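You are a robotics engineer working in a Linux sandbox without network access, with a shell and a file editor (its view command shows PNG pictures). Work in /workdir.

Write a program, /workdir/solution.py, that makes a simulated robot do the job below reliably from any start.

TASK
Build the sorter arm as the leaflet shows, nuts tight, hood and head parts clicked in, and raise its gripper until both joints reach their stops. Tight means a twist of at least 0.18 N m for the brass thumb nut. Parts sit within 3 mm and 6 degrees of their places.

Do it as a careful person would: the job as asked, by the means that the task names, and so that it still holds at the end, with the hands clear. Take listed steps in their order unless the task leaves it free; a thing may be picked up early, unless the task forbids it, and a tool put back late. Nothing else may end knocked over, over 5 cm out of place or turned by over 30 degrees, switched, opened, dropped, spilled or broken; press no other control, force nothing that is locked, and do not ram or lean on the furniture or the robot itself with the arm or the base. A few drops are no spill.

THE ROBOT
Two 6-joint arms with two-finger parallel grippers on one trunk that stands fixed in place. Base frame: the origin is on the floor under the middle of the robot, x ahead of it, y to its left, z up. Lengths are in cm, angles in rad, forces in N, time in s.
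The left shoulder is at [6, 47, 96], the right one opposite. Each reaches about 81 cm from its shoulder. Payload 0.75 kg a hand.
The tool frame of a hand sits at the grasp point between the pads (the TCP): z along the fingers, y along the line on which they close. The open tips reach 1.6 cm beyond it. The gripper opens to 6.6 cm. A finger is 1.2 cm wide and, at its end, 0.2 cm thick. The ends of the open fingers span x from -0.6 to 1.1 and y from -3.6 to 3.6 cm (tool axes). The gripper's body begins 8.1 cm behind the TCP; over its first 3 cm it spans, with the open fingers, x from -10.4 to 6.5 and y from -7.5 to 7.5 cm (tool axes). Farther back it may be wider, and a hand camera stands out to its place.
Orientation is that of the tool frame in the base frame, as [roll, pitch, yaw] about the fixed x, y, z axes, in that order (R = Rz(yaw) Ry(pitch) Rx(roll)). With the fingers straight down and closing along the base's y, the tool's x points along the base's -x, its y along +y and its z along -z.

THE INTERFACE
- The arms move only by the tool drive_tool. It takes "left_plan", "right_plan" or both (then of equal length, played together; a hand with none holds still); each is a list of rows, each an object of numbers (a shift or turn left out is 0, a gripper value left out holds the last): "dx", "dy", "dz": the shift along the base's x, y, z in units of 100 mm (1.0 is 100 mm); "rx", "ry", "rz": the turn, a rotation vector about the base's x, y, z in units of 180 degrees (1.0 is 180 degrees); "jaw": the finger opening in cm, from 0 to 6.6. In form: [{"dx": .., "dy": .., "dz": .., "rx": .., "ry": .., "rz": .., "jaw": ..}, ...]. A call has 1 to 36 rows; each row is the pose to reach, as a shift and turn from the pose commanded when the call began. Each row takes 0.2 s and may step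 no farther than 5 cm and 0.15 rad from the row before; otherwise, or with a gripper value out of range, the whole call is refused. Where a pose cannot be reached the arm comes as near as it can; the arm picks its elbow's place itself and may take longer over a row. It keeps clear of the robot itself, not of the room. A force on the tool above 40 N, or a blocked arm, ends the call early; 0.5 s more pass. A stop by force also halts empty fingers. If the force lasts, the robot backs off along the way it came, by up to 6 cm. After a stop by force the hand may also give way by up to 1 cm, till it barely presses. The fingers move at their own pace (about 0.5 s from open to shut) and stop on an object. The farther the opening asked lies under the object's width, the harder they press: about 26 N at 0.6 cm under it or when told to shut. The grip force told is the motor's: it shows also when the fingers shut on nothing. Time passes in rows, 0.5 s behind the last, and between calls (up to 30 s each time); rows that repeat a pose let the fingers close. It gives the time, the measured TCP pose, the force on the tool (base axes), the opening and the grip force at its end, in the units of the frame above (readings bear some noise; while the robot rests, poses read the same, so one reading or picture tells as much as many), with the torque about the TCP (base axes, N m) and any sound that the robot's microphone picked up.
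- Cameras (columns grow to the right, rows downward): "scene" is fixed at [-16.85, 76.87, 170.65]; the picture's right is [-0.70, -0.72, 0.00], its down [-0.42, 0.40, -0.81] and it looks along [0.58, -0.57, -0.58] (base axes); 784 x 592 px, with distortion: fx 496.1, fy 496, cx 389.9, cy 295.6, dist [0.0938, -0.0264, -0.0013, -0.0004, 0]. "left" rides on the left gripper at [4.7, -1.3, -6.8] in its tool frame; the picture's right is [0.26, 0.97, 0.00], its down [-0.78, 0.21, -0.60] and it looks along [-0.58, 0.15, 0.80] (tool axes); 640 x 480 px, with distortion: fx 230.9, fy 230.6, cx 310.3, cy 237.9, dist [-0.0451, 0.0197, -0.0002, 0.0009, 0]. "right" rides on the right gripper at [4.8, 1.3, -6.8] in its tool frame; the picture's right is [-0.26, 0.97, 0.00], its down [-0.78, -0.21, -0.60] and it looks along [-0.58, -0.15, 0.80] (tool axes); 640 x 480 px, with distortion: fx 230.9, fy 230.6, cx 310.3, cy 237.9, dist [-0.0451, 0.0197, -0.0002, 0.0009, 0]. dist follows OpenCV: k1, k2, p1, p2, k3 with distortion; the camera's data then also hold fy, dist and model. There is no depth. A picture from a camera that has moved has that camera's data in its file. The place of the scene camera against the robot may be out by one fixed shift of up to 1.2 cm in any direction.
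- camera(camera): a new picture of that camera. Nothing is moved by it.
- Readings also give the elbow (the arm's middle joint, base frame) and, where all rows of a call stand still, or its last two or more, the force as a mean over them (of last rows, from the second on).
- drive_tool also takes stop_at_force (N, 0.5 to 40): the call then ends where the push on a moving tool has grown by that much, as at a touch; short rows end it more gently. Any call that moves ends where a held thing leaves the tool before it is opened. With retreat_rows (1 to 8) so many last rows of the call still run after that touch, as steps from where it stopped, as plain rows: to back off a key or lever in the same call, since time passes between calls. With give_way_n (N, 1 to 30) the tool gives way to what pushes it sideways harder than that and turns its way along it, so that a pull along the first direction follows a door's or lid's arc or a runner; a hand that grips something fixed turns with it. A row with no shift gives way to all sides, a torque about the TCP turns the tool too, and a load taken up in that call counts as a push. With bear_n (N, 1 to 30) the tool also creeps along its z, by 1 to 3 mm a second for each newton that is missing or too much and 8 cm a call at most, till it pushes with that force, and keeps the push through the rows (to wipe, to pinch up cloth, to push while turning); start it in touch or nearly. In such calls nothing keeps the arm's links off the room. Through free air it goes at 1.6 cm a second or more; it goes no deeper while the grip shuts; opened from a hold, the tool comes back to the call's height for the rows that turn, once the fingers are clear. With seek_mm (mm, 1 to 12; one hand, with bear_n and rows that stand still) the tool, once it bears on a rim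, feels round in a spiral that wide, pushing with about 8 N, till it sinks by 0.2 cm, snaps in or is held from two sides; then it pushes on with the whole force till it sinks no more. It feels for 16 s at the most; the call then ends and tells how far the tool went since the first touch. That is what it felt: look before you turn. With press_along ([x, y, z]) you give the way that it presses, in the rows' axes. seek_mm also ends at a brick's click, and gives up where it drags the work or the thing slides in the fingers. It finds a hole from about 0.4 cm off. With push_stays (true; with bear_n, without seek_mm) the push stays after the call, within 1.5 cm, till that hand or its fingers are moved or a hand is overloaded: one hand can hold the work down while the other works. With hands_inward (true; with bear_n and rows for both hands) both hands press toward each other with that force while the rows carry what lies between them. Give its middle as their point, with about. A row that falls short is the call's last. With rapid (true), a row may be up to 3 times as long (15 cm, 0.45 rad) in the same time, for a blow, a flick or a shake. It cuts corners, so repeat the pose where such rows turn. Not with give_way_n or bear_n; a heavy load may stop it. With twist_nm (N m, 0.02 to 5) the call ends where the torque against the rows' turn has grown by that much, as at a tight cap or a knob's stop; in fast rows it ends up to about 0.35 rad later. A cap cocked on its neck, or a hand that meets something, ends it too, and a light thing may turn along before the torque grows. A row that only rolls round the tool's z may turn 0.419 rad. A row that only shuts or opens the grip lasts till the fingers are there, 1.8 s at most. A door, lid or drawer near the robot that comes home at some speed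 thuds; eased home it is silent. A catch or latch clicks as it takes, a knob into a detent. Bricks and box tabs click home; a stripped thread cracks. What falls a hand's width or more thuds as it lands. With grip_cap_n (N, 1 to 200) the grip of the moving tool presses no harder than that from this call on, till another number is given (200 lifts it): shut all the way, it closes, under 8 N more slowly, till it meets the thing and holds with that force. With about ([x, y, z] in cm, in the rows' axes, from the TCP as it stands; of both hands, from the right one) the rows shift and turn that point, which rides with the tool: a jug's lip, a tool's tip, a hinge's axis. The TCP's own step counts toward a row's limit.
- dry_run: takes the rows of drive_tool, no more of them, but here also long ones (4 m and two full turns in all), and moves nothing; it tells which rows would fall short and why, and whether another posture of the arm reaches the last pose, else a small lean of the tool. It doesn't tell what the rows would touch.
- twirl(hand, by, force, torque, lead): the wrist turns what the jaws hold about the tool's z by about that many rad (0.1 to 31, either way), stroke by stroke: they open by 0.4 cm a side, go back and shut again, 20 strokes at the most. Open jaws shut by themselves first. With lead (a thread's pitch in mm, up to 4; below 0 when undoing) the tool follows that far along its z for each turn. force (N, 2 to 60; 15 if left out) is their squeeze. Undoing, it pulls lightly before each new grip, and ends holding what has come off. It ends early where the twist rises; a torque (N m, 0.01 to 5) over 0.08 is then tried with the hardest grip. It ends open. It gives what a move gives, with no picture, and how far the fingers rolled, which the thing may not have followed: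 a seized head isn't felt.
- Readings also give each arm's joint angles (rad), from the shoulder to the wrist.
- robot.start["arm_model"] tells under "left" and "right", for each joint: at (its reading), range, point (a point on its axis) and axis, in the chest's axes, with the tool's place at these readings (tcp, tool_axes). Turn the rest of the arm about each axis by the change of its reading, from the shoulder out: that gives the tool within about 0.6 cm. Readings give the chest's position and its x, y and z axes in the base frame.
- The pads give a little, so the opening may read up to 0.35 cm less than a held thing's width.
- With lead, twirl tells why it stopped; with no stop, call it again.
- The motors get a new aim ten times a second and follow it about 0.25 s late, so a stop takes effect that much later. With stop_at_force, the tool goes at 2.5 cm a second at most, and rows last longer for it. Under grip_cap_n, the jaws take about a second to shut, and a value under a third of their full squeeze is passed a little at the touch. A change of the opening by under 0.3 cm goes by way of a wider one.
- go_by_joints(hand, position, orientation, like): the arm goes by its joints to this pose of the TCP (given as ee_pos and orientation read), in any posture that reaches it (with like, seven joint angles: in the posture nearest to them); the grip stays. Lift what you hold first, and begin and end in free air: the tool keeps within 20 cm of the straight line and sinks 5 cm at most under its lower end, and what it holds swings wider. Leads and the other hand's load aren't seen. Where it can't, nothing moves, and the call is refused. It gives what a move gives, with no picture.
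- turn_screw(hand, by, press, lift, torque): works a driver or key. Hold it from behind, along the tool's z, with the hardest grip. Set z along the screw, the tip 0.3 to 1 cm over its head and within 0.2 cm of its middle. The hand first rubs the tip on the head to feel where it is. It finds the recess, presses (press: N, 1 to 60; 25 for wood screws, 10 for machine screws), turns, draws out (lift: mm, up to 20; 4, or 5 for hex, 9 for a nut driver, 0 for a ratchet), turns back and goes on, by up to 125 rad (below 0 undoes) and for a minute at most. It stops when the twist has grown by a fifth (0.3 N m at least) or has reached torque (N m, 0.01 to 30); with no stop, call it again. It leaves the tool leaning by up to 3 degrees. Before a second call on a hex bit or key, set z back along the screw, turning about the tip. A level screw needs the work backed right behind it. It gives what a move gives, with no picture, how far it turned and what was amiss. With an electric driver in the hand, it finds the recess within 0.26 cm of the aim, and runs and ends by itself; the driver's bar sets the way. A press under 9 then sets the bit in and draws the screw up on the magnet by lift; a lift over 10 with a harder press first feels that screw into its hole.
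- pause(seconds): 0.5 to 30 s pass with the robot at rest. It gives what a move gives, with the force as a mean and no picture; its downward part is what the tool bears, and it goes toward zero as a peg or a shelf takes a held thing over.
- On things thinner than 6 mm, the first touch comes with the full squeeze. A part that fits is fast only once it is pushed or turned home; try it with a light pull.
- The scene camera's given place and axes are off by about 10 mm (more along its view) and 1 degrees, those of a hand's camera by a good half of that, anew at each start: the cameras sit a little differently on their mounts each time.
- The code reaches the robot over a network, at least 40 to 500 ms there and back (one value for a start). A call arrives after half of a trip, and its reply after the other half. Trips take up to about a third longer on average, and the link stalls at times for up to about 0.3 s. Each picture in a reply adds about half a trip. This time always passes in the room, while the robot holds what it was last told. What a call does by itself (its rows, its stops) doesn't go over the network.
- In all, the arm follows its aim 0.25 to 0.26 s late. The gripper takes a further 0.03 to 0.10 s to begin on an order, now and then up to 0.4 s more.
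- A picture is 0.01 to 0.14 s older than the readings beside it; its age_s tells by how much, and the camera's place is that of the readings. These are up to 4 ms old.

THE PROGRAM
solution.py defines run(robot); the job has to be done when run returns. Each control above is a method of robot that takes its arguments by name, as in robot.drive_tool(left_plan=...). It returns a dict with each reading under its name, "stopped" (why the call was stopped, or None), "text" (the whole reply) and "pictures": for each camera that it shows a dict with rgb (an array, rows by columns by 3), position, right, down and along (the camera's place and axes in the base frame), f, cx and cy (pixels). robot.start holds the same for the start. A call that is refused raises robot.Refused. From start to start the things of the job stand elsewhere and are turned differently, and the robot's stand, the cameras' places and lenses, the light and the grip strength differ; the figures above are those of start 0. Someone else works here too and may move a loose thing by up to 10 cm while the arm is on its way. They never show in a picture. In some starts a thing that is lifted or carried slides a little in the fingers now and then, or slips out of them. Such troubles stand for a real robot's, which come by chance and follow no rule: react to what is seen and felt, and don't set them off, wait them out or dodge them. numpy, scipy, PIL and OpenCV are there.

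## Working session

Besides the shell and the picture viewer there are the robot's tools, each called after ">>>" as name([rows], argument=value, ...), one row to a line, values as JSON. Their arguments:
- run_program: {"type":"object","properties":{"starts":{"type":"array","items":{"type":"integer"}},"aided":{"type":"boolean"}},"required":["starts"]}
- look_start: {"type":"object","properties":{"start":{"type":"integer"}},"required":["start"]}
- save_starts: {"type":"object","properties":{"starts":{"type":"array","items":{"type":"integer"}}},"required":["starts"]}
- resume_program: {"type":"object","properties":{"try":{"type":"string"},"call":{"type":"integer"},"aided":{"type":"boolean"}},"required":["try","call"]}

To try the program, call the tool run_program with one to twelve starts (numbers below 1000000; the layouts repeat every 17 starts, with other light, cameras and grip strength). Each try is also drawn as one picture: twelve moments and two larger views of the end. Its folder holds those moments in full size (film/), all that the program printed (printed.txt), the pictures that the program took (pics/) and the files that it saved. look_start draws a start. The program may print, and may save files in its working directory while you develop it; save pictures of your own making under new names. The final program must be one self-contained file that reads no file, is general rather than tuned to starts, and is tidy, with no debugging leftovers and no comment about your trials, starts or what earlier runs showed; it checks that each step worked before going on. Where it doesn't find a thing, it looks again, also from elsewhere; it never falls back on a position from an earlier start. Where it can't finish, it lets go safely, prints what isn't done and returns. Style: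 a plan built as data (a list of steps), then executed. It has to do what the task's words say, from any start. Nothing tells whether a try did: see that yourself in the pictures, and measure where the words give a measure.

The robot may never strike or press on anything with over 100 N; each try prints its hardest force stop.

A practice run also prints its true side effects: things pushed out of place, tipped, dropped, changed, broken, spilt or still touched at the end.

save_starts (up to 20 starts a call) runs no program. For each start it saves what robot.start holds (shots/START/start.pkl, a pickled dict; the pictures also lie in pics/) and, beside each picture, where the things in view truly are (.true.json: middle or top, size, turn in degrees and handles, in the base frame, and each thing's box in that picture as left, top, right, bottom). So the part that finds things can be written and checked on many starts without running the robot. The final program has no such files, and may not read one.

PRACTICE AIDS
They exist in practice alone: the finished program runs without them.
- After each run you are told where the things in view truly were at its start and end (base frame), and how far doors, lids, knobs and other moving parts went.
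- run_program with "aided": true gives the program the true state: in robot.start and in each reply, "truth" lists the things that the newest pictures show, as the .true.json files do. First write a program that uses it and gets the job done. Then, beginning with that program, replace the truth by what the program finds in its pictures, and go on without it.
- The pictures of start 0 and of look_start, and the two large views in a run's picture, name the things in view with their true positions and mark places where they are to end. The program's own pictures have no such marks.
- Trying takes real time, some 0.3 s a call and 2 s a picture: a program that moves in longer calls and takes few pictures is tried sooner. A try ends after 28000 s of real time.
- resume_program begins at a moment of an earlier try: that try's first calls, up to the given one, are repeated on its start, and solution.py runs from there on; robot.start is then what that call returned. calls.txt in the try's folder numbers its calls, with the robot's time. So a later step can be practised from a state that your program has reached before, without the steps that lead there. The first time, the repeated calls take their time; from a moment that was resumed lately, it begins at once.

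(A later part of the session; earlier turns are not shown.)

```bash
cd /workdir; cat src/h_skills.py | head -300
```

```text
# ---------------------------------------------------------------- skills

# Poses to look from: (ahead, aside, heading, lean), for the base from the robot and for the parts from the base.
LOOKOUTS = ((26, 20, 0, 15), (22, 10, 0, 22), (33, 28, -25, 8), (30, 14, 0, 3))
SURVEYS = (((-11, 26, 0, 12), (-1, 44, -90, 0), (-11, 47, 0, 12), (-1, 24, 90, 0)),
           ((-16, 36, 0, 15), (-3, 56, -70, 0), (-5, 32, 0, 0), (-8, 38, 70, 0)),
           ((-18, 22, 0, 10), (-8, 36, -110, 0), (-16, 58, 0, 10), (3, 46, 30, 10)))
OFFSETS = 0.04 * np.array([(x, y, 0) for x in range(-7, 8) for y in range(-7, 8)])
PICK_TOLERANCE = np.array([0.2, 0.3, 0.2, 0.06, 0.06, 0.08])
# Twists as read at the wrist, which adds about 0.03 N m of its own friction.
LIGHT_GRIP, SNUG, TIGHT, WELL_TIGHT = 10, 0.1, 0.225, 0.265


def stance(arm, place, heading, lean):
    """A pose to look from, as near to that place as the arm reaches."""
    tool = pose(place, rot_z(heading * DEG) @ rot_y(-lean * DEG) @ DOWN)
    for _ in range(60):
        if arm.angles_for(tool) is not None and arm.chain.stretch(tool) < 59:
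            return tool
        tool = shifted(tool, unit((arm.chain.shoulder - tool[:3, 3]) * (1, 1, 0)))
    raise Trouble(f'the {arm.side} arm has no pose to look from')


def squared(grasp, in_hand):
    """The part's pose in the hand once the fingers have centred it and turned it square."""
    frame = pose(axes=rot(np.cross(in_hand[:3, :3] @ grasp.tool[:3, 1], (0, 1, 0)))) @ in_hand
    return shifted(frame, (0, -apply(frame, grasp.tool[:3, 3])[1], 0))


def likeliest_offset(misses):
    """Where a guide most likely lies from its expected place, if a part didn't go in at these offsets."""
    def bell(middle, spread):
        return np.exp(-0.5 * ((OFFSETS[:, :2] - middle) ** 2).sum(1) / spread ** 2)
    return OFFSETS[np.prod([bell(0, 0.15)] + [1 - 0.7 * bell(miss, 0.08) for miss in misses], axis=0).argmax()]


def sits(step, seat):
    """Whether a part with that step from its seat is in it."""
    return norm(step[:2]) < 0.3 + 0.7 * seat.threaded and step[2] < 0.45 + seat.entry * seat.threaded and norm(step[3:]) < 6 * DEG


def off_nut(arm, goal):
    return apply(arm.tool, NUT_HOLD) - apply(goal, NUT_HOLD)


def nearest_turn(kind, frame, like):
    return min(turns_of(kind, frame), key=lambda turn: norm(difference(turn, like)[3:]))


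class Worker(Bench):
    def __init__(self, robot):
        super().__init__(robot)
        self.views, self.attempt, self.patience = [], 0, 0
        self.origin = self.lost_at = self.choice = None
        self.base_known = self.base_hidden = self.pushed = False

    # -- getting about

    def move(self, arm, tool, jaw=None):
        angles = arm.angles_for(tool)
        if angles is None:
            raise Trouble(f'the {arm.side} arm does not reach')
        stopped = arm.follow(Room(self, arm.held).way(arm, angles) if self.base_known else [angles], jaw=jaw)
        if stopped:
            raise Trouble(stopped)

    def park(self, arm):
        home = stance(arm, (26, 40 * arm.sign, 106), 0, 0)
        if norm(difference(arm.tool, home)[:3]) > 6:
            self.move(arm, home)

    def travel(self, arm, tool, jaw=None):
        self.park(self.arms[arm is self.arms[0]])
        self.move(arm, tool, jaw)

    # -- finding things

    def lookout(self, arm, ahead, aside, heading, lean):
        return stance(arm, (ahead, aside * arm.sign + 3, 105), heading * arm.sign, lean)

    def find_base(self):
        """Learns how each camera sits on its hand, and where the base stands."""
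        for place in LOOKOUTS:
            for arm in self.arms:
                self.move(arm, self.lookout(arm, *place), WIDE_OPEN)
            self.views = [self.look(arm, wide=True) for arm in self.arms]
            for view in self.views:
                view.arm.mount = inv(fit_mount(view).frame)
                if self.base_known and self.sight_base(view) or self.search_base(view):
                    self.base_known = True
            if self.base_known:
                return
        raise Trouble('the base is not to be seen')

    def can_look_from(self, arm, tool):
        return Room(self, arm.held).spare(arm, arm.angles_for(tool)) > 1.5

    def find_base_again(self):
        for place, arm in itertools.product(LOOKOUTS, self.arms):
            if not arm.held and self.can_look_from(arm, self.lookout(arm, *place)):
                self.travel(arm, self.lookout(arm, *place), WIDE_OPEN)
                view = self.look(arm)
                fit = self.fit_base(view)
                if self.sight_base(view) if fit and fit.score > 0.55 else self.search_base(view):
                    return
        raise Trouble('the base is not to be seen')

    def sweep(self, arm, places):
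        """Looks over the desk on that arm's side of the base."""
        views = []
        for ahead, aside, heading, lean in places:
            x, y = self.base.frame[:2, 3]
            self.move(arm, stance(arm, (x + ahead, y + aside * arm.sign, 100), heading * arm.sign, lean), WIDE_OPEN)
            views.append(self.look(arm, wide=True))
            self.sight_base(views[-1])
        return views

    def survey(self):
        for places in SURVEYS[:2]:
            if self.missing():
                self.views += [view for arm in self.arms for view in self.sweep(arm, places)]
                self.take_stock(self.views)
                note('stock', len(self.parts), *[p.kind.name for p in self.parts if check_truth(self, p) > 1.5])  # dev

    def search_seat(self, seat):
        """Looks whether a part that was lost lies in its seat."""
        kind = KINDS[seat.kind]
        for landing in landings(self, Room(self), seat, self.arms, grasps_of(kind))[:1]:
            arm, part = landing.arm, Thing(kind.solid, self.base.frame @ seat.frame, kind)
            self.parts.append(part)
            self.travel(arm, raised(part.frame @ landing.cant @ landing.grasp.tool, seat.entry + HOVER), landing.grasp.wide)
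            view = self.look(arm)
            self.sight_base(view)
            fit = self.sight_part(view, part, 1.2)
            note(' in seat?', fit and fit.merit, self.offset_of(part, seat), true_error(self, part, seat.frame))  # dev
            if not fit or fit.merit < 0.45:
                self.parts.remove(part)
            elif sits(self.offset_of(part, seat), seat):
                self.register(part, seat)

    def search(self, seat):
        """Looks for a missing part, first where it was lost."""
        kind, lost_at, self.lost_at = KINDS[seat.kind], self.lost_at, None
        if lost_at is not None and norm((lost_at - apply(self.base.frame, seat.place))[:2]) < 6:
            self.search_seat(seat)
        arms = self.arms[::-1] if lost_at is not None and lost_at[1] < self.base.frame[1, 3] else self.arms
        views = {arm: [] for arm in arms}
        for places, arm in itertools.product(SURVEYS, arms):
            if kind in self.missing():
                self.park(self.arms[arm is self.arms[0]])
                views[arm] += self.sweep(arm, places)
                for part in [part for part in self.parts if not part.seat]:
                    if self.weigh(views[arm], part.kind, part.frame, [self.base])[0] < 0.25:
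                        self.parts.remove(part)
                self.take_stock(views[arm], 28)
                note('stock', len(self.parts), *[p.kind.name for p in self.parts if check_truth(self, p) > 1.5])  # dev
        if not self.loose(kind) and not self.part_in(seat):
            raise Trouble(f'the {kind.name} is not to be seen')

    def lose(self, part, trouble):
        self.parts.remove(part)
        self.lost_at = part.frame[:3, 3]
        self.renew_landmarks()
        raise Trouble(f'the {part.kind.name} {trouble}')

    def close_look(self, arm, part, slack):
        view = self.look(arm)
        fit = self.sight_part(view, part, slack)
        if not fit:
            self.mistakes.append((part.kind, part.frame[:3, 3]))
            self.lose(part, 'is not where it was')
        return view, fit

    # -- taking and placing

    def pick(self, part, leg):
        arm, grasp = leg.arm, leg.grasp
        part.frame, self.choice = leg.frame, (arm, grasp.tool[:3, 1])
        self.travel(arm, raised(part.frame @ grasp.tool, PICK_HOVER), grasp.wide)
        self.close_look(arm, part, 1.2)
        if tilt_of(inv(leg.frame) @ part.frame) > 10 * DEG and part.surprises < 2:
            part.surprises += 1
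            raise Trouble(f'the {part.kind.name} lies tilted')
        arm.glide(raised(part.frame @ grasp.tool, PICK_HOVER - 1.5), raised(part.frame @ grasp.tool, 1.8))
        view, fit = self.close_look(arm, part, 0.4)
        self.check_turn(view, part, fit)
        for _ in range(3):
            goal = part.frame @ grasp.tool
            arm.settle(raised(goal, 1.5), 0.12, 2)
            arm.glide(goal, free=False)
            view, fit = self.close_look(arm, part, 0.25)
            error = difference(inv(part.frame @ grasp.tool) @ arm.tool, np.eye(4))
            note(' at', fit.merit, error)  # dev
            if (np.abs(error) < PICK_TOLERANCE).all():
                break
        self.check_turn(view, part, fit)
        if (np.abs(error) > (2 + 0.5 * self.attempt) * PICK_TOLERANCE).any():
            raise Trouble(f'the fingers do not get round the {part.kind.name}')
        arm.grip(0.0)
        if not -0.45 < arm.gap - grasp.width < grasp.play:
            note(' gap', arm.gap - grasp.width)  # dev
            arm.grip(grasp.wide)
            raise Trouble(f'the fingers did not close on the {part.kind.name}')
        arm.hold(part, grasp, squared(grasp, inv(arm.tool) @ part.frame))
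        self.origin, self.patience = part.frame, len(self.setbacks) + 2
        arm.rise(PICK_HOVER)
        self.check_hold(arm)
        fit = self.sight_held(self.look(arm))
        note(' held', fit.merit, fit.step, arm.gap - grasp.width)  # dev

    def check_hold(self, arm):
        part = arm.held
        if part and arm.gap < arm.grasp.width - 0.7:
            part.frame, arm.held = arm.tool @ arm.in_hand, None
            self.lose(part, 'slipped out of the fingers')

    def sight_work(self, arm, target, touching=False):
        """Looks at the base and the held part; gives the part's step from its target in the base's frame."""
        self.check_hold(arm)
        view = self.look(arm)
        base = self.fit_base(view) if touching else self.sight_base(view)
        if not (base or touching or self.base_hidden):
            self.base_hidden = True
            raise Trouble('the base is not where it was')
        held = self.sight_held(view)
        frame = view.eye @ base.frame if touching and base and base.score > 0.45 else self.base.frame
        error = difference(inv(frame) @ arm.held.frame, target)
        note('  touch' if touching else '  see', base and base.score, held.merit, error, true_error(self, arm.held, target), f'F{arm.force[2]:.0f}')  # dev
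        return error

    def tool_for(self, arm, target, height=0.0):
        return raised(self.base.frame @ target @ inv(arm.in_hand), height)

    def align(self, arm, target, height):
        for _ in range(3):
            arm.settle(self.tool_for(arm, target, height))
            before = self.tool_for(arm, target)
            self.sight_work(arm, target)
            if norm(difference(self.tool_for(arm, target), before) * (1, 1, 0.5, 6, 6, 6)) < 0.12:
                break

    def lower(self, arm, target, entry, sunk, play=0.7, snaps=False):
        """Brings the held part down to within play of its target and less than sunk above it, through guides that
        begin at entry. One that should snap in, and doesn't under a light push, is set in anew a few times."""
        self.travel(arm, self.tool_for(arm, target, entry + HOVER))
        self.sight_work(arm, target)
        clicks, misses = self.clicks, []
        for _ in range(7):
            aim = shifted(target, likeliest_offset(misses) * min(1.0, play / 0.4))
            self.align(arm, aim, entry + 0.6)
            arm.touch_down(self.tool_for(arm, aim, entry - 0.4), entry + 0.6)
            error = self.sight_work(arm, target, touching=True)
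            inside = error[2] < sunk and norm(error[:2]) < play
            if inside and snaps:
                self.push_home(arm, self.tool_for(arm, target), clicks + 1, 13 + 4 * len(misses))
            if self.clicks > clicks or inside and (not snaps or len(misses) > 3):
                return
            misses.append(error[:2])
            arm.relax()
            if self.clicks > clicks:
                return
        raise Trouble(f'the {arm.held.kind.name} does not go into its place')

    def let_go(self, arm):
        arm.relax()
        arm.held.frame = arm.tool @ arm.in_hand
        arm.grip(max(arm.gap, arm.grasp.width) + 0.6)
        arm.held = None
        if arm.rise(3.0):
            arm.rise(2.0)

    def put_back(self, arm):
        """Sets the held part down where it was picked up."""
        goal = self.origin @ inv(arm.in_hand)
        self.travel(arm, raised(goal, 2.0))
        self.check_hold(arm)
        arm.touch_down(raised(goal, 0.2), 1.2)
        self.let_go(arm)

    def is_filled(self, seat):
        """Whether a part sits there, once any missing part of that kind has been looked for."""
        if not self.part_in(seat) and KINDS[seat.kind] in self.missing():
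            self.search(seat)
        return self.part_in(seat) is not None

    def landings_for(self, arm, seat):
        """The ways into the seat with the part held as it is; with eased margins only if there are none without."""
        grasp = replace(arm.grasp, tool=inv(arm.in_hand))
        return next(filter(None, (landings(self, Room(self, arm.held, ease), seat, [arm], [grasp]) for ease in (0, 0.12, 0.25))), [])

    def fetch(self, seat):
        """Gets a part for the seat into a hand that can put it there, if need be by way of a rest on the base."""
        kind = KINDS[seat.kind]
        for arm in self.arms:
            if arm.held:
                if self.landings_for(arm, seat) and len(self.setbacks) < self.patience:
                    return self.landings_for(arm, seat)[0]
                self.put_back(arm)
```

```bash
cd /workdir; cat src/h_skills.py | tail -n +301
```

```text
        parts = self.loose(kind)
        for _ in range(3):
            legs = [(plan_leg(self, part, seat), part) for part in parts]
            leg, part = best_of([(leg.cost, leg, part) for leg, part in legs], f'no hand can take the {kind.name}')
            note(seat.kind, leg.arm.side, describe(leg.grasp), leg.cost, 'relay' * (leg.rest is not None))  # dev
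            self.pick(part, leg)
            if leg.rest is not None:
                self.lower(leg.arm, inv(self.base.frame) @ leg.rest, 0.5, 0.3)
                self.let_go(leg.arm)
            elif self.landings_for(leg.arm, seat):
                return self.landings_for(leg.arm, seat)[0]
            else:
                self.setbacks.append(self.choice)
                self.put_back(leg.arm)
            parts = [part]
        raise Trouble(f'no hand can bring the {kind.name} to its place')

    def offset_of(self, part, seat):
        return difference(nearest_turn(part.kind, inv(self.base.frame) @ part.frame, seat.frame), seat.frame)

    def inspect(self, arm, part, seat):
        """Looks at a part that is on the base; gives its step from the seat, or None if it isn't seen there."""
        view = self.look(arm)
        self.sight_base(view)
        fit = self.sight_part(view, part, 0.3)
        note(' done', fit and fit.merit, self.offset_of(part, seat), true_error(self, part, seat.frame))  # dev
        return fit and self.offset_of(part, seat)

    def register(self, part, seat):
        """Notes the part as being in its seat, where its guides leave it little play."""
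        play = np.array([0.1, 0.1, 0, 0, 0, 0.02])
        step = np.clip(self.offset_of(part, seat), -play, play + (0, 0, seat.entry * seat.threaded, 0, 0, 0))
        part.frame, part.seat = self.base.frame @ nudged(seat.frame, step), seat
        self.renew_landmarks()

    def put(self, seat):
        if self.is_filled(seat):
            return
        landing = self.fetch(seat)
        arm, part = landing.arm, landing.arm.held
        mark('held')  # dev
        self.lower(arm, seat.frame @ landing.cant, seat.entry, seat.sunk, snaps=seat.clicks and not tilt_of(landing.cant))
        self.let_go(arm)
        part.frame = self.base.frame @ seat.frame
        step = self.inspect(arm, part, seat)
        if step is None:
            self.lose(part, 'is not seen in its place')
        if not sits(step, seat):
            raise Trouble(f'the {seat.kind} does not sit in its place')
        self.register(part, seat)

    # -- fastening

    def push_home(self, arm, goal, clicks, force=28):
        """Pushes on beneath the goal, ever harder, till so many parts have clicked in."""
        for depth in np.arange(0.4, 3.3, 0.4):
            if self.clicks >= clicks or arm.force[2] > force or arm.glide(raised(goal, -depth), pace=0.6, free=False):
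                break
            note('  push', depth, arm.force, difference(arm.tool, goal))  # dev

    def click(self, seat):
        """Presses on the part, and then on those before it, till each of them has been heard to click in.
        If that fails twice, the part is taken out and set in anew."""
        self.put(seat)
        parts = [part for part in self.parts if part.seat and part.seat.clicks]
        for part in sorted(parts, key=lambda part: norm(np.subtract(part.seat.place, seat.place))):
            if self.clicks < len(parts):
                arm, goal = plan_press(self, part)
                self.choice = arm, goal[:3, 1]
                note('press', part.kind.name, arm.side, tilt_of(goal @ pose(axes=DOWN)) / DEG)  # dev
                self.travel(arm, raised(goal, 2.5), 0.0)
                self.sight_base(self.look(arm))
                arm, goal = plan_press(self, part)
                arm.settle(raised(goal, 0.8), 0.15)
                self.push_home(arm, raised(goal, 0.2), self.clicks + 1)
                arm.glide(raised(goal, 2.5))
        if self.clicks < len(parts):
            if self.attempt % 2:
                self.part_in(seat).seat = None
                self.renew_landmarks()
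            raise Trouble(f'the {seat.kind} does not click in')

    def tips_above(self, arm, seat):
        """How far the fingers keep above the strap under a nut."""
        return apply(inv(self.base.frame @ seat.frame) @ arm.tool, fingers(2.5).corners)[:, 2].min()

    def start_nut(self, seat):
        """Sets a nut on its stud and turns it, pressing lightly, till it withstands a light pull."""
        if self.is_filled(seat):
            return
        arm = self.fetch(seat).arm
        nut, top = arm.held, raised(seat.frame, seat.entry - 0.1)
        mark('held')  # dev
        self.lower(arm, top, 0.1, 0.25, 0.19)
        say(self, arm, 'on', seat)  # dev
        while arm.rolled < STROKE - 0.3 and self.tips_above(arm, seat) > 0.25:
            stopped = arm.roll(min(STROKE / 4, STROKE - arm.rolled), twist_nm=0.15)
            say(self, arm, 'first', seat)  # dev
            if stopped:
                break
        self.check_hold(arm)
        arm.hold(nut, arm.grasp, inv(arm.tool) @ self.base.frame @ top)
        self.sight_work(arm, top, touching=True)
        arm.relax()
        say(self, arm, 'relaxed', seat)  # dev
        arm.follow([arm.aloft(raised(arm.tool, 0.6))], 0.6, free=False)
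        say(self, arm, 'pulled', seat)  # dev
        step = self.sight_work(arm, top, touching=True)
        if norm(step[:2]) > 0.25 or step[2] > 0.2:
            raise Trouble('the nut does not take the thread')
        self.let_go(arm)
        nut.frame = self.base.frame @ top
        self.register(nut, seat)

    def nut_height(self, arm, nut):
        frame, seat = inv(self.base.frame) @ nut.frame, nut.seat
        step = self.inspect(arm, nut, seat)
        if step is None or norm(step[:2]) > 0.5:
            nut.frame, nut.surprises = self.base.frame @ frame, nut.surprises + 1
            if nut.surprises > 3:
                self.lose(nut, 'is not on its stud')
            raise Trouble('the nut is not seen on its stud')
        self.register(nut, seat)
        return step[2]

    def tighten(self, seat):
        """Runs the nut down in strokes with a light grip, then draws it tight with a hard one."""
        self.start_nut(seat)
        nut = self.part_in(seat)
        arm, axes, stroke = plan_spin(self, nut)
        self.stud = seat  # dev
        note('spin', arm.side, tilt_of(pose(axes=axes @ DOWN)) / DEG, stroke)  # dev

        def poise():
            return spin_pose(self.base.frame @ seat.frame, axes, self.offset_of(nut, seat)[2])

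        self.travel(arm, raised(poise(), 2.0), NUT_OPEN)
        resists, wanted = False, WELL_TIGHT
        for _ in range(int(25 / stroke) + 12):
            height, goal = self.nut_height(arm, nut), poise()
            self.surround(arm, goal)
            if resists and height < 0.3:
                twist = self.draw_tight(arm, goal, wanted)
                if twist > wanted:
                    self.release_nut(arm, goal)
                    arm.rise(3.0)
                    return
                resists = twist > SNUG
                wanted = max(TIGHT, wanted - 0.01 * (twist > TIGHT - 0.04))
            else:
                resists = self.run_down(arm, goal, stroke)
            self.release_nut(arm, goal)
            arm.roll(-stroke - arm.rolled)
        raise Trouble('the nut does not get tight')

    def surround(self, arm, goal):
        """Brings the open fingers round the nut and lets the arm rest there."""
        for _ in range(4):
            offset = off_nut(arm, goal)
            if norm(offset[:2]) < 0.18 and -0.25 < offset[2] < 0.18:
                break
            arm.settle(goal, 0.1)
            arm.relax(arm.aim)

    def has_nut(self, arm, goal):
        return arm.gap > 2.3 and norm(off_nut(arm, goal) * (1, 1, 0.8)) < 0.35

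    def run_down(self, arm, goal, stroke):
        """Makes one stroke with a light grip; tells whether the nut resists."""
        arm.grip(0.0, LIGHT_GRIP)
        say(self, arm, 'shut', self.stud)  # dev
        while self.has_nut(arm, goal) and arm.rolled < 0.8 * stroke:
            stopped = arm.roll(min(STROKE / 2, stroke - arm.rolled), twist_nm=SNUG)
            say(self, arm, 'roll', self.stud)  # dev
            if stopped or arm.twist > SNUG:
                return True
        return False

    def draw_tight(self, arm, goal, wanted):
        """Turns on in small steps with the hardest grip, till the nut withstands the wanted twist or the fingers slip.
        Gives the highest twist that lasted over three readings."""
        arm.grip(0.0)
        twists, best = [0.0, 0.0], 0.0
        while best <= wanted and len(twists) < 22 and self.has_nut(arm, goal) and not arm.roll(0.03, rest=4):
            note('  tight', f'{arm.angles[5]:.3f} lag {arm.angles[5] - arm.aim[5]:.3f} tw {arm.twist:.3f}', arm.gap, arm.force, off_nut(arm, goal) * 10)  # dev
            twists.append(arm.twist)
            best = max(best, np.mean(twists[-3:]))
            if arm.twist < best - 0.12 or len(twists) > 10 and best < 0.7 * SNUG:
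                break
        arm.relax()
        return best

    def release_nut(self, arm, goal):
        """Opens the fingers; if they have strayed from the nut, they get above it."""
        if arm.gap < 2.0:
            arm.rise(1.8)
        arm.grip(NUT_OPEN)
        if norm(off_nut(arm, goal)[:2]) > 0.35 and off_nut(arm, goal)[2] < 1.0:
            arm.rise(1.8)

    # -- raising

    def push_to_stops(self, arm, axes):
        """Pushes on beyond the end of the lift till the hand gets no farther, and no harder than the base stays put."""
        normal = (self.base.frame @ lifted(1)[1])[:3, 2]
        end, stalls = hook(self.base.frame, axes, np.ones(2), HOOK_BEARING), 0
        for distance in np.arange(0.3, 2.8, 0.3):
            before = arm.tool
            stopped = arm.glide(hook(self.base.frame, axes, np.ones(2), HOOK_BEARING - distance), pace=0.6, free=False)
            gain, beyond = (normal @ difference(arm.tool, reference)[:3] for reference in (before, end))
            stalls = stalls + 1 if gain < 0.1 else 0
            self.look(arm)  # dev
            note(' over', distance, arm.force, gain, beyond, joints_now())  # dev
            if stopped or beyond > 0.7 or beyond > -0.5 and (stalls > 2 or stalls and norm(arm.force) > 13):
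                break

    def lift_arm(self):
        """Hooks a finger under the head and lifts it till the stops hold it back."""
        arm, axes = plan_lift(self)
        self.choice = arm, axes[:, 2]
        note('lift', arm.side, axes[:, 2], axes[2, 1])  # dev

        def tool(shares, sink=HOOK_CLEAR):
            return hook(self.base.frame, axes, shares, sink)

        for backing in (BACKED_OFF, pose((0, 0, -4))):
            self.travel(arm, tool(self.shares) @ backing, WIDE_OPEN)
            view = self.look(arm)
            self.sight_base(view)
            if self.sight_head(view) < 0.4 and self.pushed:
                return
        mark('side')  # dev
        arm.settle(tool(self.shares) @ backing, 0.2, 2)
        if arm.glide(tool(self.shares)):
            raise Trouble('the finger does not get under the head')
        self.look(arm)  # dev
        note(' under', arm.force, difference(arm.tool, tool(self.shares)), joints_now())  # dev
        self.pushed = not arm.glide(*(tool(shares, HOOK_BEARING) for shares in lift_path(self.shares, 8)), pace=1.0, free=False)
        if self.pushed:
            self.push_to_stops(arm, axes)
            self.move_joints(np.ones(2))
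        else:
            self.sight_head(self.look(arm))
        arm.relax()
        arm.glide(tool(self.shares), tool(self.shares) @ BACKED_OFF)
        view = self.look(arm)
        self.sight_base(view)
        if not self.pushed or self.sight_head(view) > 0.5:
            raise Trouble('the head is not seen at the top')

    # -- after trouble

    def recover(self):
        """Notes what was tried, and makes sure of what the hands hold and of where the base is."""
        if self.choice:
            self.setbacks.append(self.choice)
        self.choice = None if not any(arm.held for arm in self.arms) else self.choice
        for arm in self.arms:
            self.check_hold(arm)
        if self.base_known:
            self.calibration.loosen_base(0.15)
            fits = (self.sight_base(self.look(arm)) for arm in self.arms)
            if not any(fit and fit.score > 0.55 and fit.found > 60 for fit in fits):
                self.find_base_again()

    def stand_clear(self):
        for arm in self.arms:
            if arm.held and self.attempt < 4:
                self.put_back(arm)
            elif arm.held:
                arm.touch_down(arm.tool, arm.tool[2, 3] - self.desk)
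                self.let_go(arm)
        for arm in self.arms:
            self.park(arm)
```

```bash
cd /workdir; cat src/g_plan.py
```

```text
# ---------------------------------------------------------------- choosing grasps and ways

BACKDROP = Solid([slab(PLAIN, [(18, 0), (40, 0), (40, 28), (35, 28)], 1, (-24, 24))])
TRUNK = Solid([peg(PLAIN, 0, 0, (60, 200), 10, 8), box(PLAIN, (-30, 18), 60, (78, 85))])
HOVER, PICK_HOVER, FREE, RELAY_COST = 1.5, 4.0, 2.0, 3.0
STROKE, NUT_OPEN, NUT_HOLD = 2.2, 3.5, np.array([0, 0, 1.2])
HOOK_SPOT, HOOK_CLEAR, HOOK_BEARING, BACKED_OFF = np.array([15.9, ARM_Y, HEAD_TOP - 0.4]), 0.9, 0.15, pose((0, 0, -8))
RESTS = [seat.place[:2] for seat in (BOARD_PINS, BATTERY_BAY, CRADLES[1], *STRAP_POSTS)] + [
    (x, y) for x in (2, 5, 8, 16) for y in (5.2, 6.6)]


@dataclass(frozen=True, eq=False)
class Grasp:
    """The tool's pose in the part's frame."""
    tool: np.ndarray
    width: float
    play: float
    lean: int
    cost: float

    @property
    def wide(self):
        return min(self.width + 1.3, WIDE_OPEN)

    @property
    def loose(self):
        return min(self.width + 0.6, WIDE_OPEN)


@functools.lru_cache(maxsize=None)
def grasps_of(kind):
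    """Each grip with the hand leaning about its closing line. A lean with the camera on top gives the better view."""
    grasps = []
    for grip in kind.grips:
        leans = [lean for lean in (0, 3, 6, 10, 15, 20, 25, 30, 35, 40, 45) if lean <= grip.lean]
        for yaw, flip, spot, lean in itertools.product(grip.yaws, (-90, 90), grip.spots, leans + [-a for a in leans[1:]]):
            axes = rot_z((yaw + flip) * DEG) @ DOWN @ rot_y(lean * DEG)
            tip = spot + 0.3 * axes[:, 2] * (1, 1, 0) + UP * abs(axes[2, 0]) * (0.6 if lean > 0 else 1.0)
            cost = grip.cost + 0.1 * grip.spots.index(spot) + abs(lean) / (60 if lean > 0 else 30) + (lean / 45) ** 2
            grasps.append(Grasp(pose(tip - TIP * axes[:, 2], axes), grip.width, grip.play, lean, cost))
    return sorted(grasps, key=lambda grasp: grasp.cost)


class Room:
    """The obstacles, apart from one part that is being handled. The margins kept from them may be eased."""

    def __init__(self, bench, but=None, ease=0.0):
        self.desk, self.ease = bench.desk, ease
        self.things = [bench.base, Thing(BACKDROP, pose(bench.base.frame[:3, 3])), Thing(TRUNK, pose()),
                       *(part for part in bench.parts if part is not but)]

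    def finger_room(self, tool, gap):
        return clearance(padded_fingers(gap), tool, self.things)

    def body_room(self, arm, angles):
        tool, joints = arm.tool_at(angles), arm.chain.links(angles)[1]
        forearm = np.linspace(joints[2], joints[3], 16)
        return min(clearance(HAND_BODY, tool, self.things), apply(tool, HAND_BODY.corners)[:, 2].min() - self.desk - 2,
                   *(thing.solid.distance(apply(inv(thing.frame), forearm), 7).min() - 4 for thing in self.things))

    def cost(self, arm, tool, gap, rise, finger_margin):
        """How awkward it is to come down on that pose from rise above it (infinite: it can't be done)."""
        tools = [raised(tool, height) for height in (0, rise / 2, rise)]
        postures = [arm.angles_for(each) for each in tools]
        if any(angles is None for angles in postures):
            return math.inf
        body = finger = math.inf
        for each, angles in zip(tools, postures):
            body = min(body, self.body_room(arm, angles) + self.ease)
            finger = min(finger, self.finger_room(each, gap) + self.ease) if body > 0.4 else 0
            if body < 0.4 or finger < finger_margin:
                return math.inf
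        for share in (0.12, 0.25, 0.37, 0.75):
            if finger_margin <= finger < 0.8:
                finger = min(finger, self.finger_room(raised(tool, share * rise), gap) + self.ease)
        if finger < finger_margin:
            return math.inf
        limits = np.minimum(postures[0] - JOINT_LOW, JOINT_HIGH - postures[0])[2:].min()
        stretch = max(map(arm.chain.stretch, tools))
        return float(2 * ramp(body, 1.6, 0.4) + ramp(finger, finger_margin + 0.3, finger_margin)
                     + ramp(stretch, 57.5, 60.2) + 1.5 * ramp(stretch, 59.6, 60.2) + 2 * ramp(limits, 0.25, 0))

    def spare(self, arm, angles):
        """The clearance of the hand and of what it holds."""
        tool = arm.tool_at(angles)
        spare = min(self.body_room(arm, angles) + 0.5, self.finger_room(tool, round(arm.gap, 1)), apply(tool, (0, 0, TIP))[2] - self.desk - 1)
        if arm.held:
            frame = tool @ arm.in_hand
            lowest = apply(frame, arm.held.solid.corners)[:, 2].min()
            spare = min(spare, clearance(arm.held.solid, frame, self.things), lowest - self.desk - 1)
        return spare

    def way_out(self, arm, start):
        """Joint angles along the straight line on which the hand gets clear soonest."""
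        tool, first, ways = arm.tool_at(start), self.spare(arm, start), []
        for slope, heading in [(0, 0), *itertools.product((0.3, 0.9), np.arange(0, 360, 45) * DEG)]:
            path, spares = [start], [first]
            while len(path) < 8 and spares[-1] < FREE:
                angles = arm.angles_for(shifted(tool, 1.2 * len(path) * unit(rot_z(heading) @ (slope, 0, 1))))
                if angles is None:
                    break
                path.append(angles)
                spares.append(min(self.spare(arm, angles), FREE))
            ways.append((sum(FREE - spare for spare in spares) + (9 - len(path)) * (FREE - spares[-1])
                         + 10 * (first - min(spares)) + slope, path))
            if not slope and spares[-1] >= FREE and len(path) < 4:
                break
        return min(ways, key=lambda way: way[0])[1]

    def way_is_free(self, arm, path, margin):
        ends = [(arm.tool_at(end)[:3, 3], self.spare(arm, end)) for end in (path[0], path[-1])]
        for first, second in zip(path, path[1:]):
            step = difference(arm.tool_at(second), arm.tool_at(first))
            count = int((norm(step[:3]) + 15 * np.abs(second - first).max()) / 2.5) + 1
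            for angles in np.linspace(first, second, count + 1)[1:]:
                place = arm.tool_at(angles)[:3, 3]
                if self.spare(arm, angles) < min(margin, *(spare - 0.2 + 0.1 * norm(place - end) for end, spare in ends)):
                    return False
        return True

    def detour(self, arm, start, goal):
        """Grows a tree of free moves from either end till the two can be joined."""
        chance, trees = np.random.default_rng(0), ([[start]], [[goal]])
        for count in range(600):
            own, other = trees[count % 2], trees[1 - count % 2]
            branch = own[chance.integers(len(own) // 2, len(own))]
            via = arm.angles_for(nudged(arm.tool_at(branch[-1]), chance.normal((0, 0, 3, 0, 0, 0), (3, 3, 3, 0.12, 0.12, 0.2))))
            if via is not None and self.spare(arm, via) > 1.2 and self.way_is_free(arm, [branch[-1], via], 1.0):
                own.append(branch + [via])
                if self.way_is_free(arm, [via, other[-1][-1]], 1.0):
                    return trees[0][-1] + trees[1][-1][::-1]
        raise Trouble(f'no free way for the {arm.side} arm')

    def way(self, arm, goal):
        """Joint angles that lead to the goal: out into free air, across (higher up if need be) and in."""
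        leave, enter = self.way_out(arm, arm.aim), self.way_out(arm, goal)
        ends = leave[-1], enter[-1]
        for margin in (FREE, 1.2, 0.6):
            for height, back in ((0, 0), (8, 0), (14, 0), (8, 8), (19, 0), (14, 8), (24, 0), (24, 8), (30, 4), (30, 12)):
                vias = [arm.aloft(raised(tool, max(0.0, self.desk + height - tool[2, 3])), back) for tool in map(arm.tool_at, ends)]
                if all(via is not None for via in vias) and self.way_is_free(arm, [ends[0], *vias, ends[1]], margin):
                    return [*leave, *vias, *enter[::-1]]
        return [*leave, *self.detour(arm, *ends), *enter[::-1]]


def turns_of(kind, frame):
    """The poses in which the part is the same as in this one."""
    return [frame @ pose(axes=rot_z(2 * math.pi * k / kind.folds)) for k in range(kind.folds)]


def canted(kind, grasp, angle):
    """The part tipped across the closing line, as little raised as keeps its lowest edge on the seat."""
    frame = pose(axes=rot(np.cross(grasp.tool[:3, 1], UP) * angle * DEG))
    return raised(frame, -apply(frame, kind.solid.corners)[:, 2].min()) if angle else frame


@dataclass(frozen=True)
class Landing:
    """A way to put a part into its seat; cant is the part's pose relative to the seat as it is let go."""
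    cost: float
    arm: Arm
    grasp: Grasp
    cant: np.ndarray


def landings(bench, room, seat, arms, grasps):
    """The ways to put a part into its seat, the best first; tipped ones only where the hand has no room otherwise."""
    frame, found = bench.base.frame @ seat.frame, []
    for angles in ((0,), (4, -4), (7, -7), (10, -10)):
        for arm, grasp, angle in itertools.product(arms, grasps, angles):
            cant = canted(KINDS[seat.kind], grasp, angle)
            cost = room.cost(arm, frame @ cant @ grasp.tool, grasp.loose, seat.entry + HOVER, 0.05)
            if cost < math.inf:
                roll = arm.chain.sign * arm.angles_for(frame @ cant @ grasp.tool)[5]
                cost += (0.1 * abs(roll + STROKE) + max(roll, 0) + 0.1 * abs(grasp.lean)) * seat.threaded
                cost += bench.grudge(arm, grasp.tool[:3, 1])
                found.append(Landing(grasp.cost + cost + 0.3 * abs(angle), arm, grasp, cant))
        if any(landing.cost < 3.2 for landing in found):
            break
    return sorted(found, key=lambda landing: landing.cost)


def pick_cost(room, arm, kind, frame, grasp):
    """The cost of picking a part up with that grasp, and the part's pose to go by."""
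    options = []
    for turn in turns_of(kind, frame):
        tool = turn @ grasp.tool
        angles = arm.angles_for(tool)
        if angles is not None:
            options.append((0.15 * abs(angles[5]) + 0.5 * ramp(arm.chain.stretch(tool), 50, 60) + 5 * abs(tool[2, 1]), turn))
    best = math.inf, None
    for cost, turn in sorted(options, key=lambda option: option[0]):
        if cost < best[0]:
            best = min(best, (cost + room.cost(arm, turn @ grasp.tool, grasp.wide, PICK_HOVER, 0.15), turn), key=lambda option: option[0])
    return best


@dataclass(frozen=True)
class Leg:
    """One pick: the arm, the grasp, the part's pose to go by, and where to set it down if it is to be gripped anew."""
    cost: float
    arm: Arm
    grasp: Grasp
    frame: np.ndarray
    rest: np.ndarray = None


NO_LEG = Leg(math.inf, None, None, None)


def direct_leg(room, kind, frame, options, limit=math.inf):
    best = NO_LEG
    for landing in options:
        if landing.cost < min(best.cost, limit):
            cost, turn = pick_cost(room, landing.arm, kind, frame, landing.grasp)
            best = min(best, Leg(landing.cost + cost, landing.arm, landing.grasp, turn), key=lambda leg: leg.cost)
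    return best


def resting_poses(bench, room, kind):
    """Poses in which a part stands safely on something flat on the base, each with a cost for a narrow footing."""
    bottom = kind.solid.corners[kind.solid.corners[:, 2] < kind.solid.low[2] + 0.2]
    for (x, y), yaw in itertools.product(RESTS, np.arange(0, 360 / kind.folds, 30) * DEG):
        frame = bench.base.frame @ pose((x, y, 0), rot_z(yaw))
        things = [(thing.solid, inv(frame) @ thing.frame) for thing in room.things]
        for footing, cost in ((1.3, 0), (0.72, 3)):
            half_x, half_y = np.minimum(0.9 * bottom.max(0)[:2], (1.3, footing))
            feet = np.r_[rectangle((-half_x, half_x), (-half_y, half_y), 12), [(0, 0, 12)]]
            heights = np.array([12 - cast_all([(solid, shifted(at, -foot)) for solid, at in things], -UP[None])[0][0] for foot in feet])
            if np.isfinite(heights).all() and np.ptp(heights) < 0.05:
                frame = raised(frame, heights.min() - kind.solid.low[2])
                if clearance(kind.solid, raised(frame, 0.35), room.things) > 0.3:
                    yield cost, frame
                break


def relay_leg(bench, room, part, options):
    """The best pick from which the part can be set down on the base, to go on to its seat from there."""
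    picks = []
    for grasp, arm in itertools.product(grasps_of(part.kind), bench.arms):
        cost, turn = pick_cost(room, arm, part.kind, part.frame, grasp) if grasp.lean % 10 == 0 else (math.inf, None)
        if cost < math.inf:
            picks.append(Leg(grasp.cost + cost + bench.grudge(arm, grasp.tool[:3, 1]), arm, grasp, turn))
    picks.sort(key=lambda pick: pick.cost)
    best = NO_LEG
    for risk, rest in sorted(resting_poses(bench, room, part.kind), key=lambda each: each[0]) if picks else ():
        onward = risk + direct_leg(room, part.kind, rest, options, best.cost - risk - picks[0].cost - 0.3).cost
        for pick in picks:
            if onward + pick.cost < best.cost - 0.3:
                cost, turn = pick_cost(room, pick.arm, part.kind, rest, pick.grasp)
                best = min(best, Leg(onward + pick.cost + cost, pick.arm, pick.grasp, pick.frame, turn), key=lambda leg: leg.cost)
    return best


def plan_leg(bench, part, seat):
    room = Room(bench, part)
    options = landings(bench, room, seat, bench.arms, grasps_of(part.kind))
    leg = direct_leg(room, part.kind, part.frame, options)
    if options and leg.cost > options[0].cost + RELAY_COST:
        relay = relay_leg(bench, room, part, options)
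        if relay.cost + RELAY_COST / 2 < leg.cost:
            return replace(relay, cost=relay.cost + RELAY_COST / 2)
    return leg


def best_of(options, trouble):
    """The cheapest of (cost, ...) options, without its cost."""
    cost, *best = min(options, key=lambda option: option[0], default=(math.inf,))
    if cost == math.inf:
        raise Trouble(trouble)
    return best


def plan_press(bench, part):
    """The arm, and the pose in which its shut fingertips touch the middle of the part's top."""
    room = Room(bench, part)
    top = apply(part.frame, (0, 0, 12 - part.solid.cast(12 * UP, -UP[None])[0][0]))
    options = []
    for arm, yaw, lean in itertools.product(bench.arms, range(0, 360, 45), range(-30, 31, 10)):
        tool = pose(top, part.frame[:3, :3] @ rot_z(yaw * DEG) @ DOWN @ rot_y(lean * DEG)) @ pose((-0.6 * np.sign(lean), 0, -TIP))
        options.append((abs(lean) / 30 + room.cost(arm, tool, 0.0, 3.0, 0.1) + bench.grudge(arm, tool[:3, 1]), arm, tool))
    return best_of(options, 'no hand can press on it')


def spin_pose(seat_frame, axes, height=0.0):
    """The hand around a nut that is that high above its seat."""
    return pose(apply(seat_frame, (0, 0, 1.0 + 0.6 * height + 0.6 * norm(axes[:2, 2]))), axes) @ pose(-NUT_HOLD)


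def plan_spin(bench, nut):
    """The arm, its axes at the start of a stroke and half the stroke, to turn a nut by the last joint alone.
    A hand that has to lean makes short strokes, in which its fingertips stay about level."""
    room, frame, options = Room(bench, nut), bench.base.frame @ nut.seat.frame, []
    for arm, lean in itertools.product(bench.arms, range(19)):
        inward = unit((arm.chain.shoulder - frame[:3, 3]) * (1, 1, 0))
        tool = spin_pose(frame, rot(np.cross(UP, inward) * lean * DEG) @ rot_z(math.atan2(-inward[1], -inward[0])) @ DOWN)
        angles, stroke = arm.angles_for(tool), min(STROKE, 9 / max(lean, 1))
        if angles is not None:
            tool = tool @ pose(axes=rot_z(-stroke - arm.chain.sign * angles[5]))
            costs = [room.cost(arm, tool @ pose(axes=rot_z(roll)), NUT_OPEN, 2.4, 0.0) for roll in np.linspace(0, 2 * stroke, 7)]
            options.append((0.3 * lean + max(costs) + 2 * ramp(arm.chain.stretch(tool), 58, 60), arm, tool[:3, :3], stroke))
    return best_of(options, 'no hand can turn it')


def hook(base, axes, shares, sink=HOOK_CLEAR):
    """The open hand with its lower fingertip that far under the head's plate; it has those axes while the head is down."""
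    tip = np.array([0.5, -np.sign(axes[2, 1]) * WIDE_OPEN / 2, TIP])
    return base @ lifted(shares)[1] @ pose(HOOK_SPOT - sink * UP, axes) @ pose(-tip)


def lift_path(shares, count):
    """The shares of the joints on the way to their stops: the upper arm gives way first."""
    between = np.array([1, shares[1]])
    return [*np.linspace(shares, between, count + 1), *np.linspace(between, np.ones(2), count + 1)[1:]]


def plan_lift(bench):
    """The arm, and its axes on the base, to lift the head from the front or from a side."""
    room, base, options = Room(bench), bench.base.frame, []
    for arm, swing, dip, flip in itertools.product(bench.arms, range(-90, 91, 15), (5, 10, 15), (90, -90)):
        axes = rot_z((180 + swing) * DEG) @ rot_y((90 + dip) * DEG) @ rot_z(flip * DEG)
        tools = [hook(base, axes, shares) for shares in lift_path(bench.shares, 2)]
        tools = [tools[0] @ BACKED_OFF, *tools, hook(base, axes, np.ones(2), -3), tools[-1] @ BACKED_OFF]
        postures = [arm.angles_for(tool) for tool in tools]
        if all(angles is not None for angles in postures) and np.abs(np.diff(postures, axis=0)).max() < 0.9:
            body = min(room.body_room(arm, angles) for angles in postures)
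            finger = room.finger_room(tools[1], WIDE_OPEN)
            limits = min(np.minimum(angles - JOINT_LOW, JOINT_HIGH - angles).min() for angles in postures)
            if body > 0.8 and finger > 0.3:
                cost = abs(dip - 10) / 15 + 2 * ramp(body, 2.5, 0.8) + 2 * ramp(finger, 0.7, 0.3) + 2 * ramp(limits, 0.3, 0)
                stretches = [arm.chain.stretch(tool) for tool in tools]
                cost += 1.5 * ramp(max(stretches), 45, 60) + 3 * ramp(min(stretches), 39, 30)
                options.append((cost + bench.grudge(arm, axes[:, 2]), arm, axes))
    return best_of(options, 'no hand reaches the head')
```

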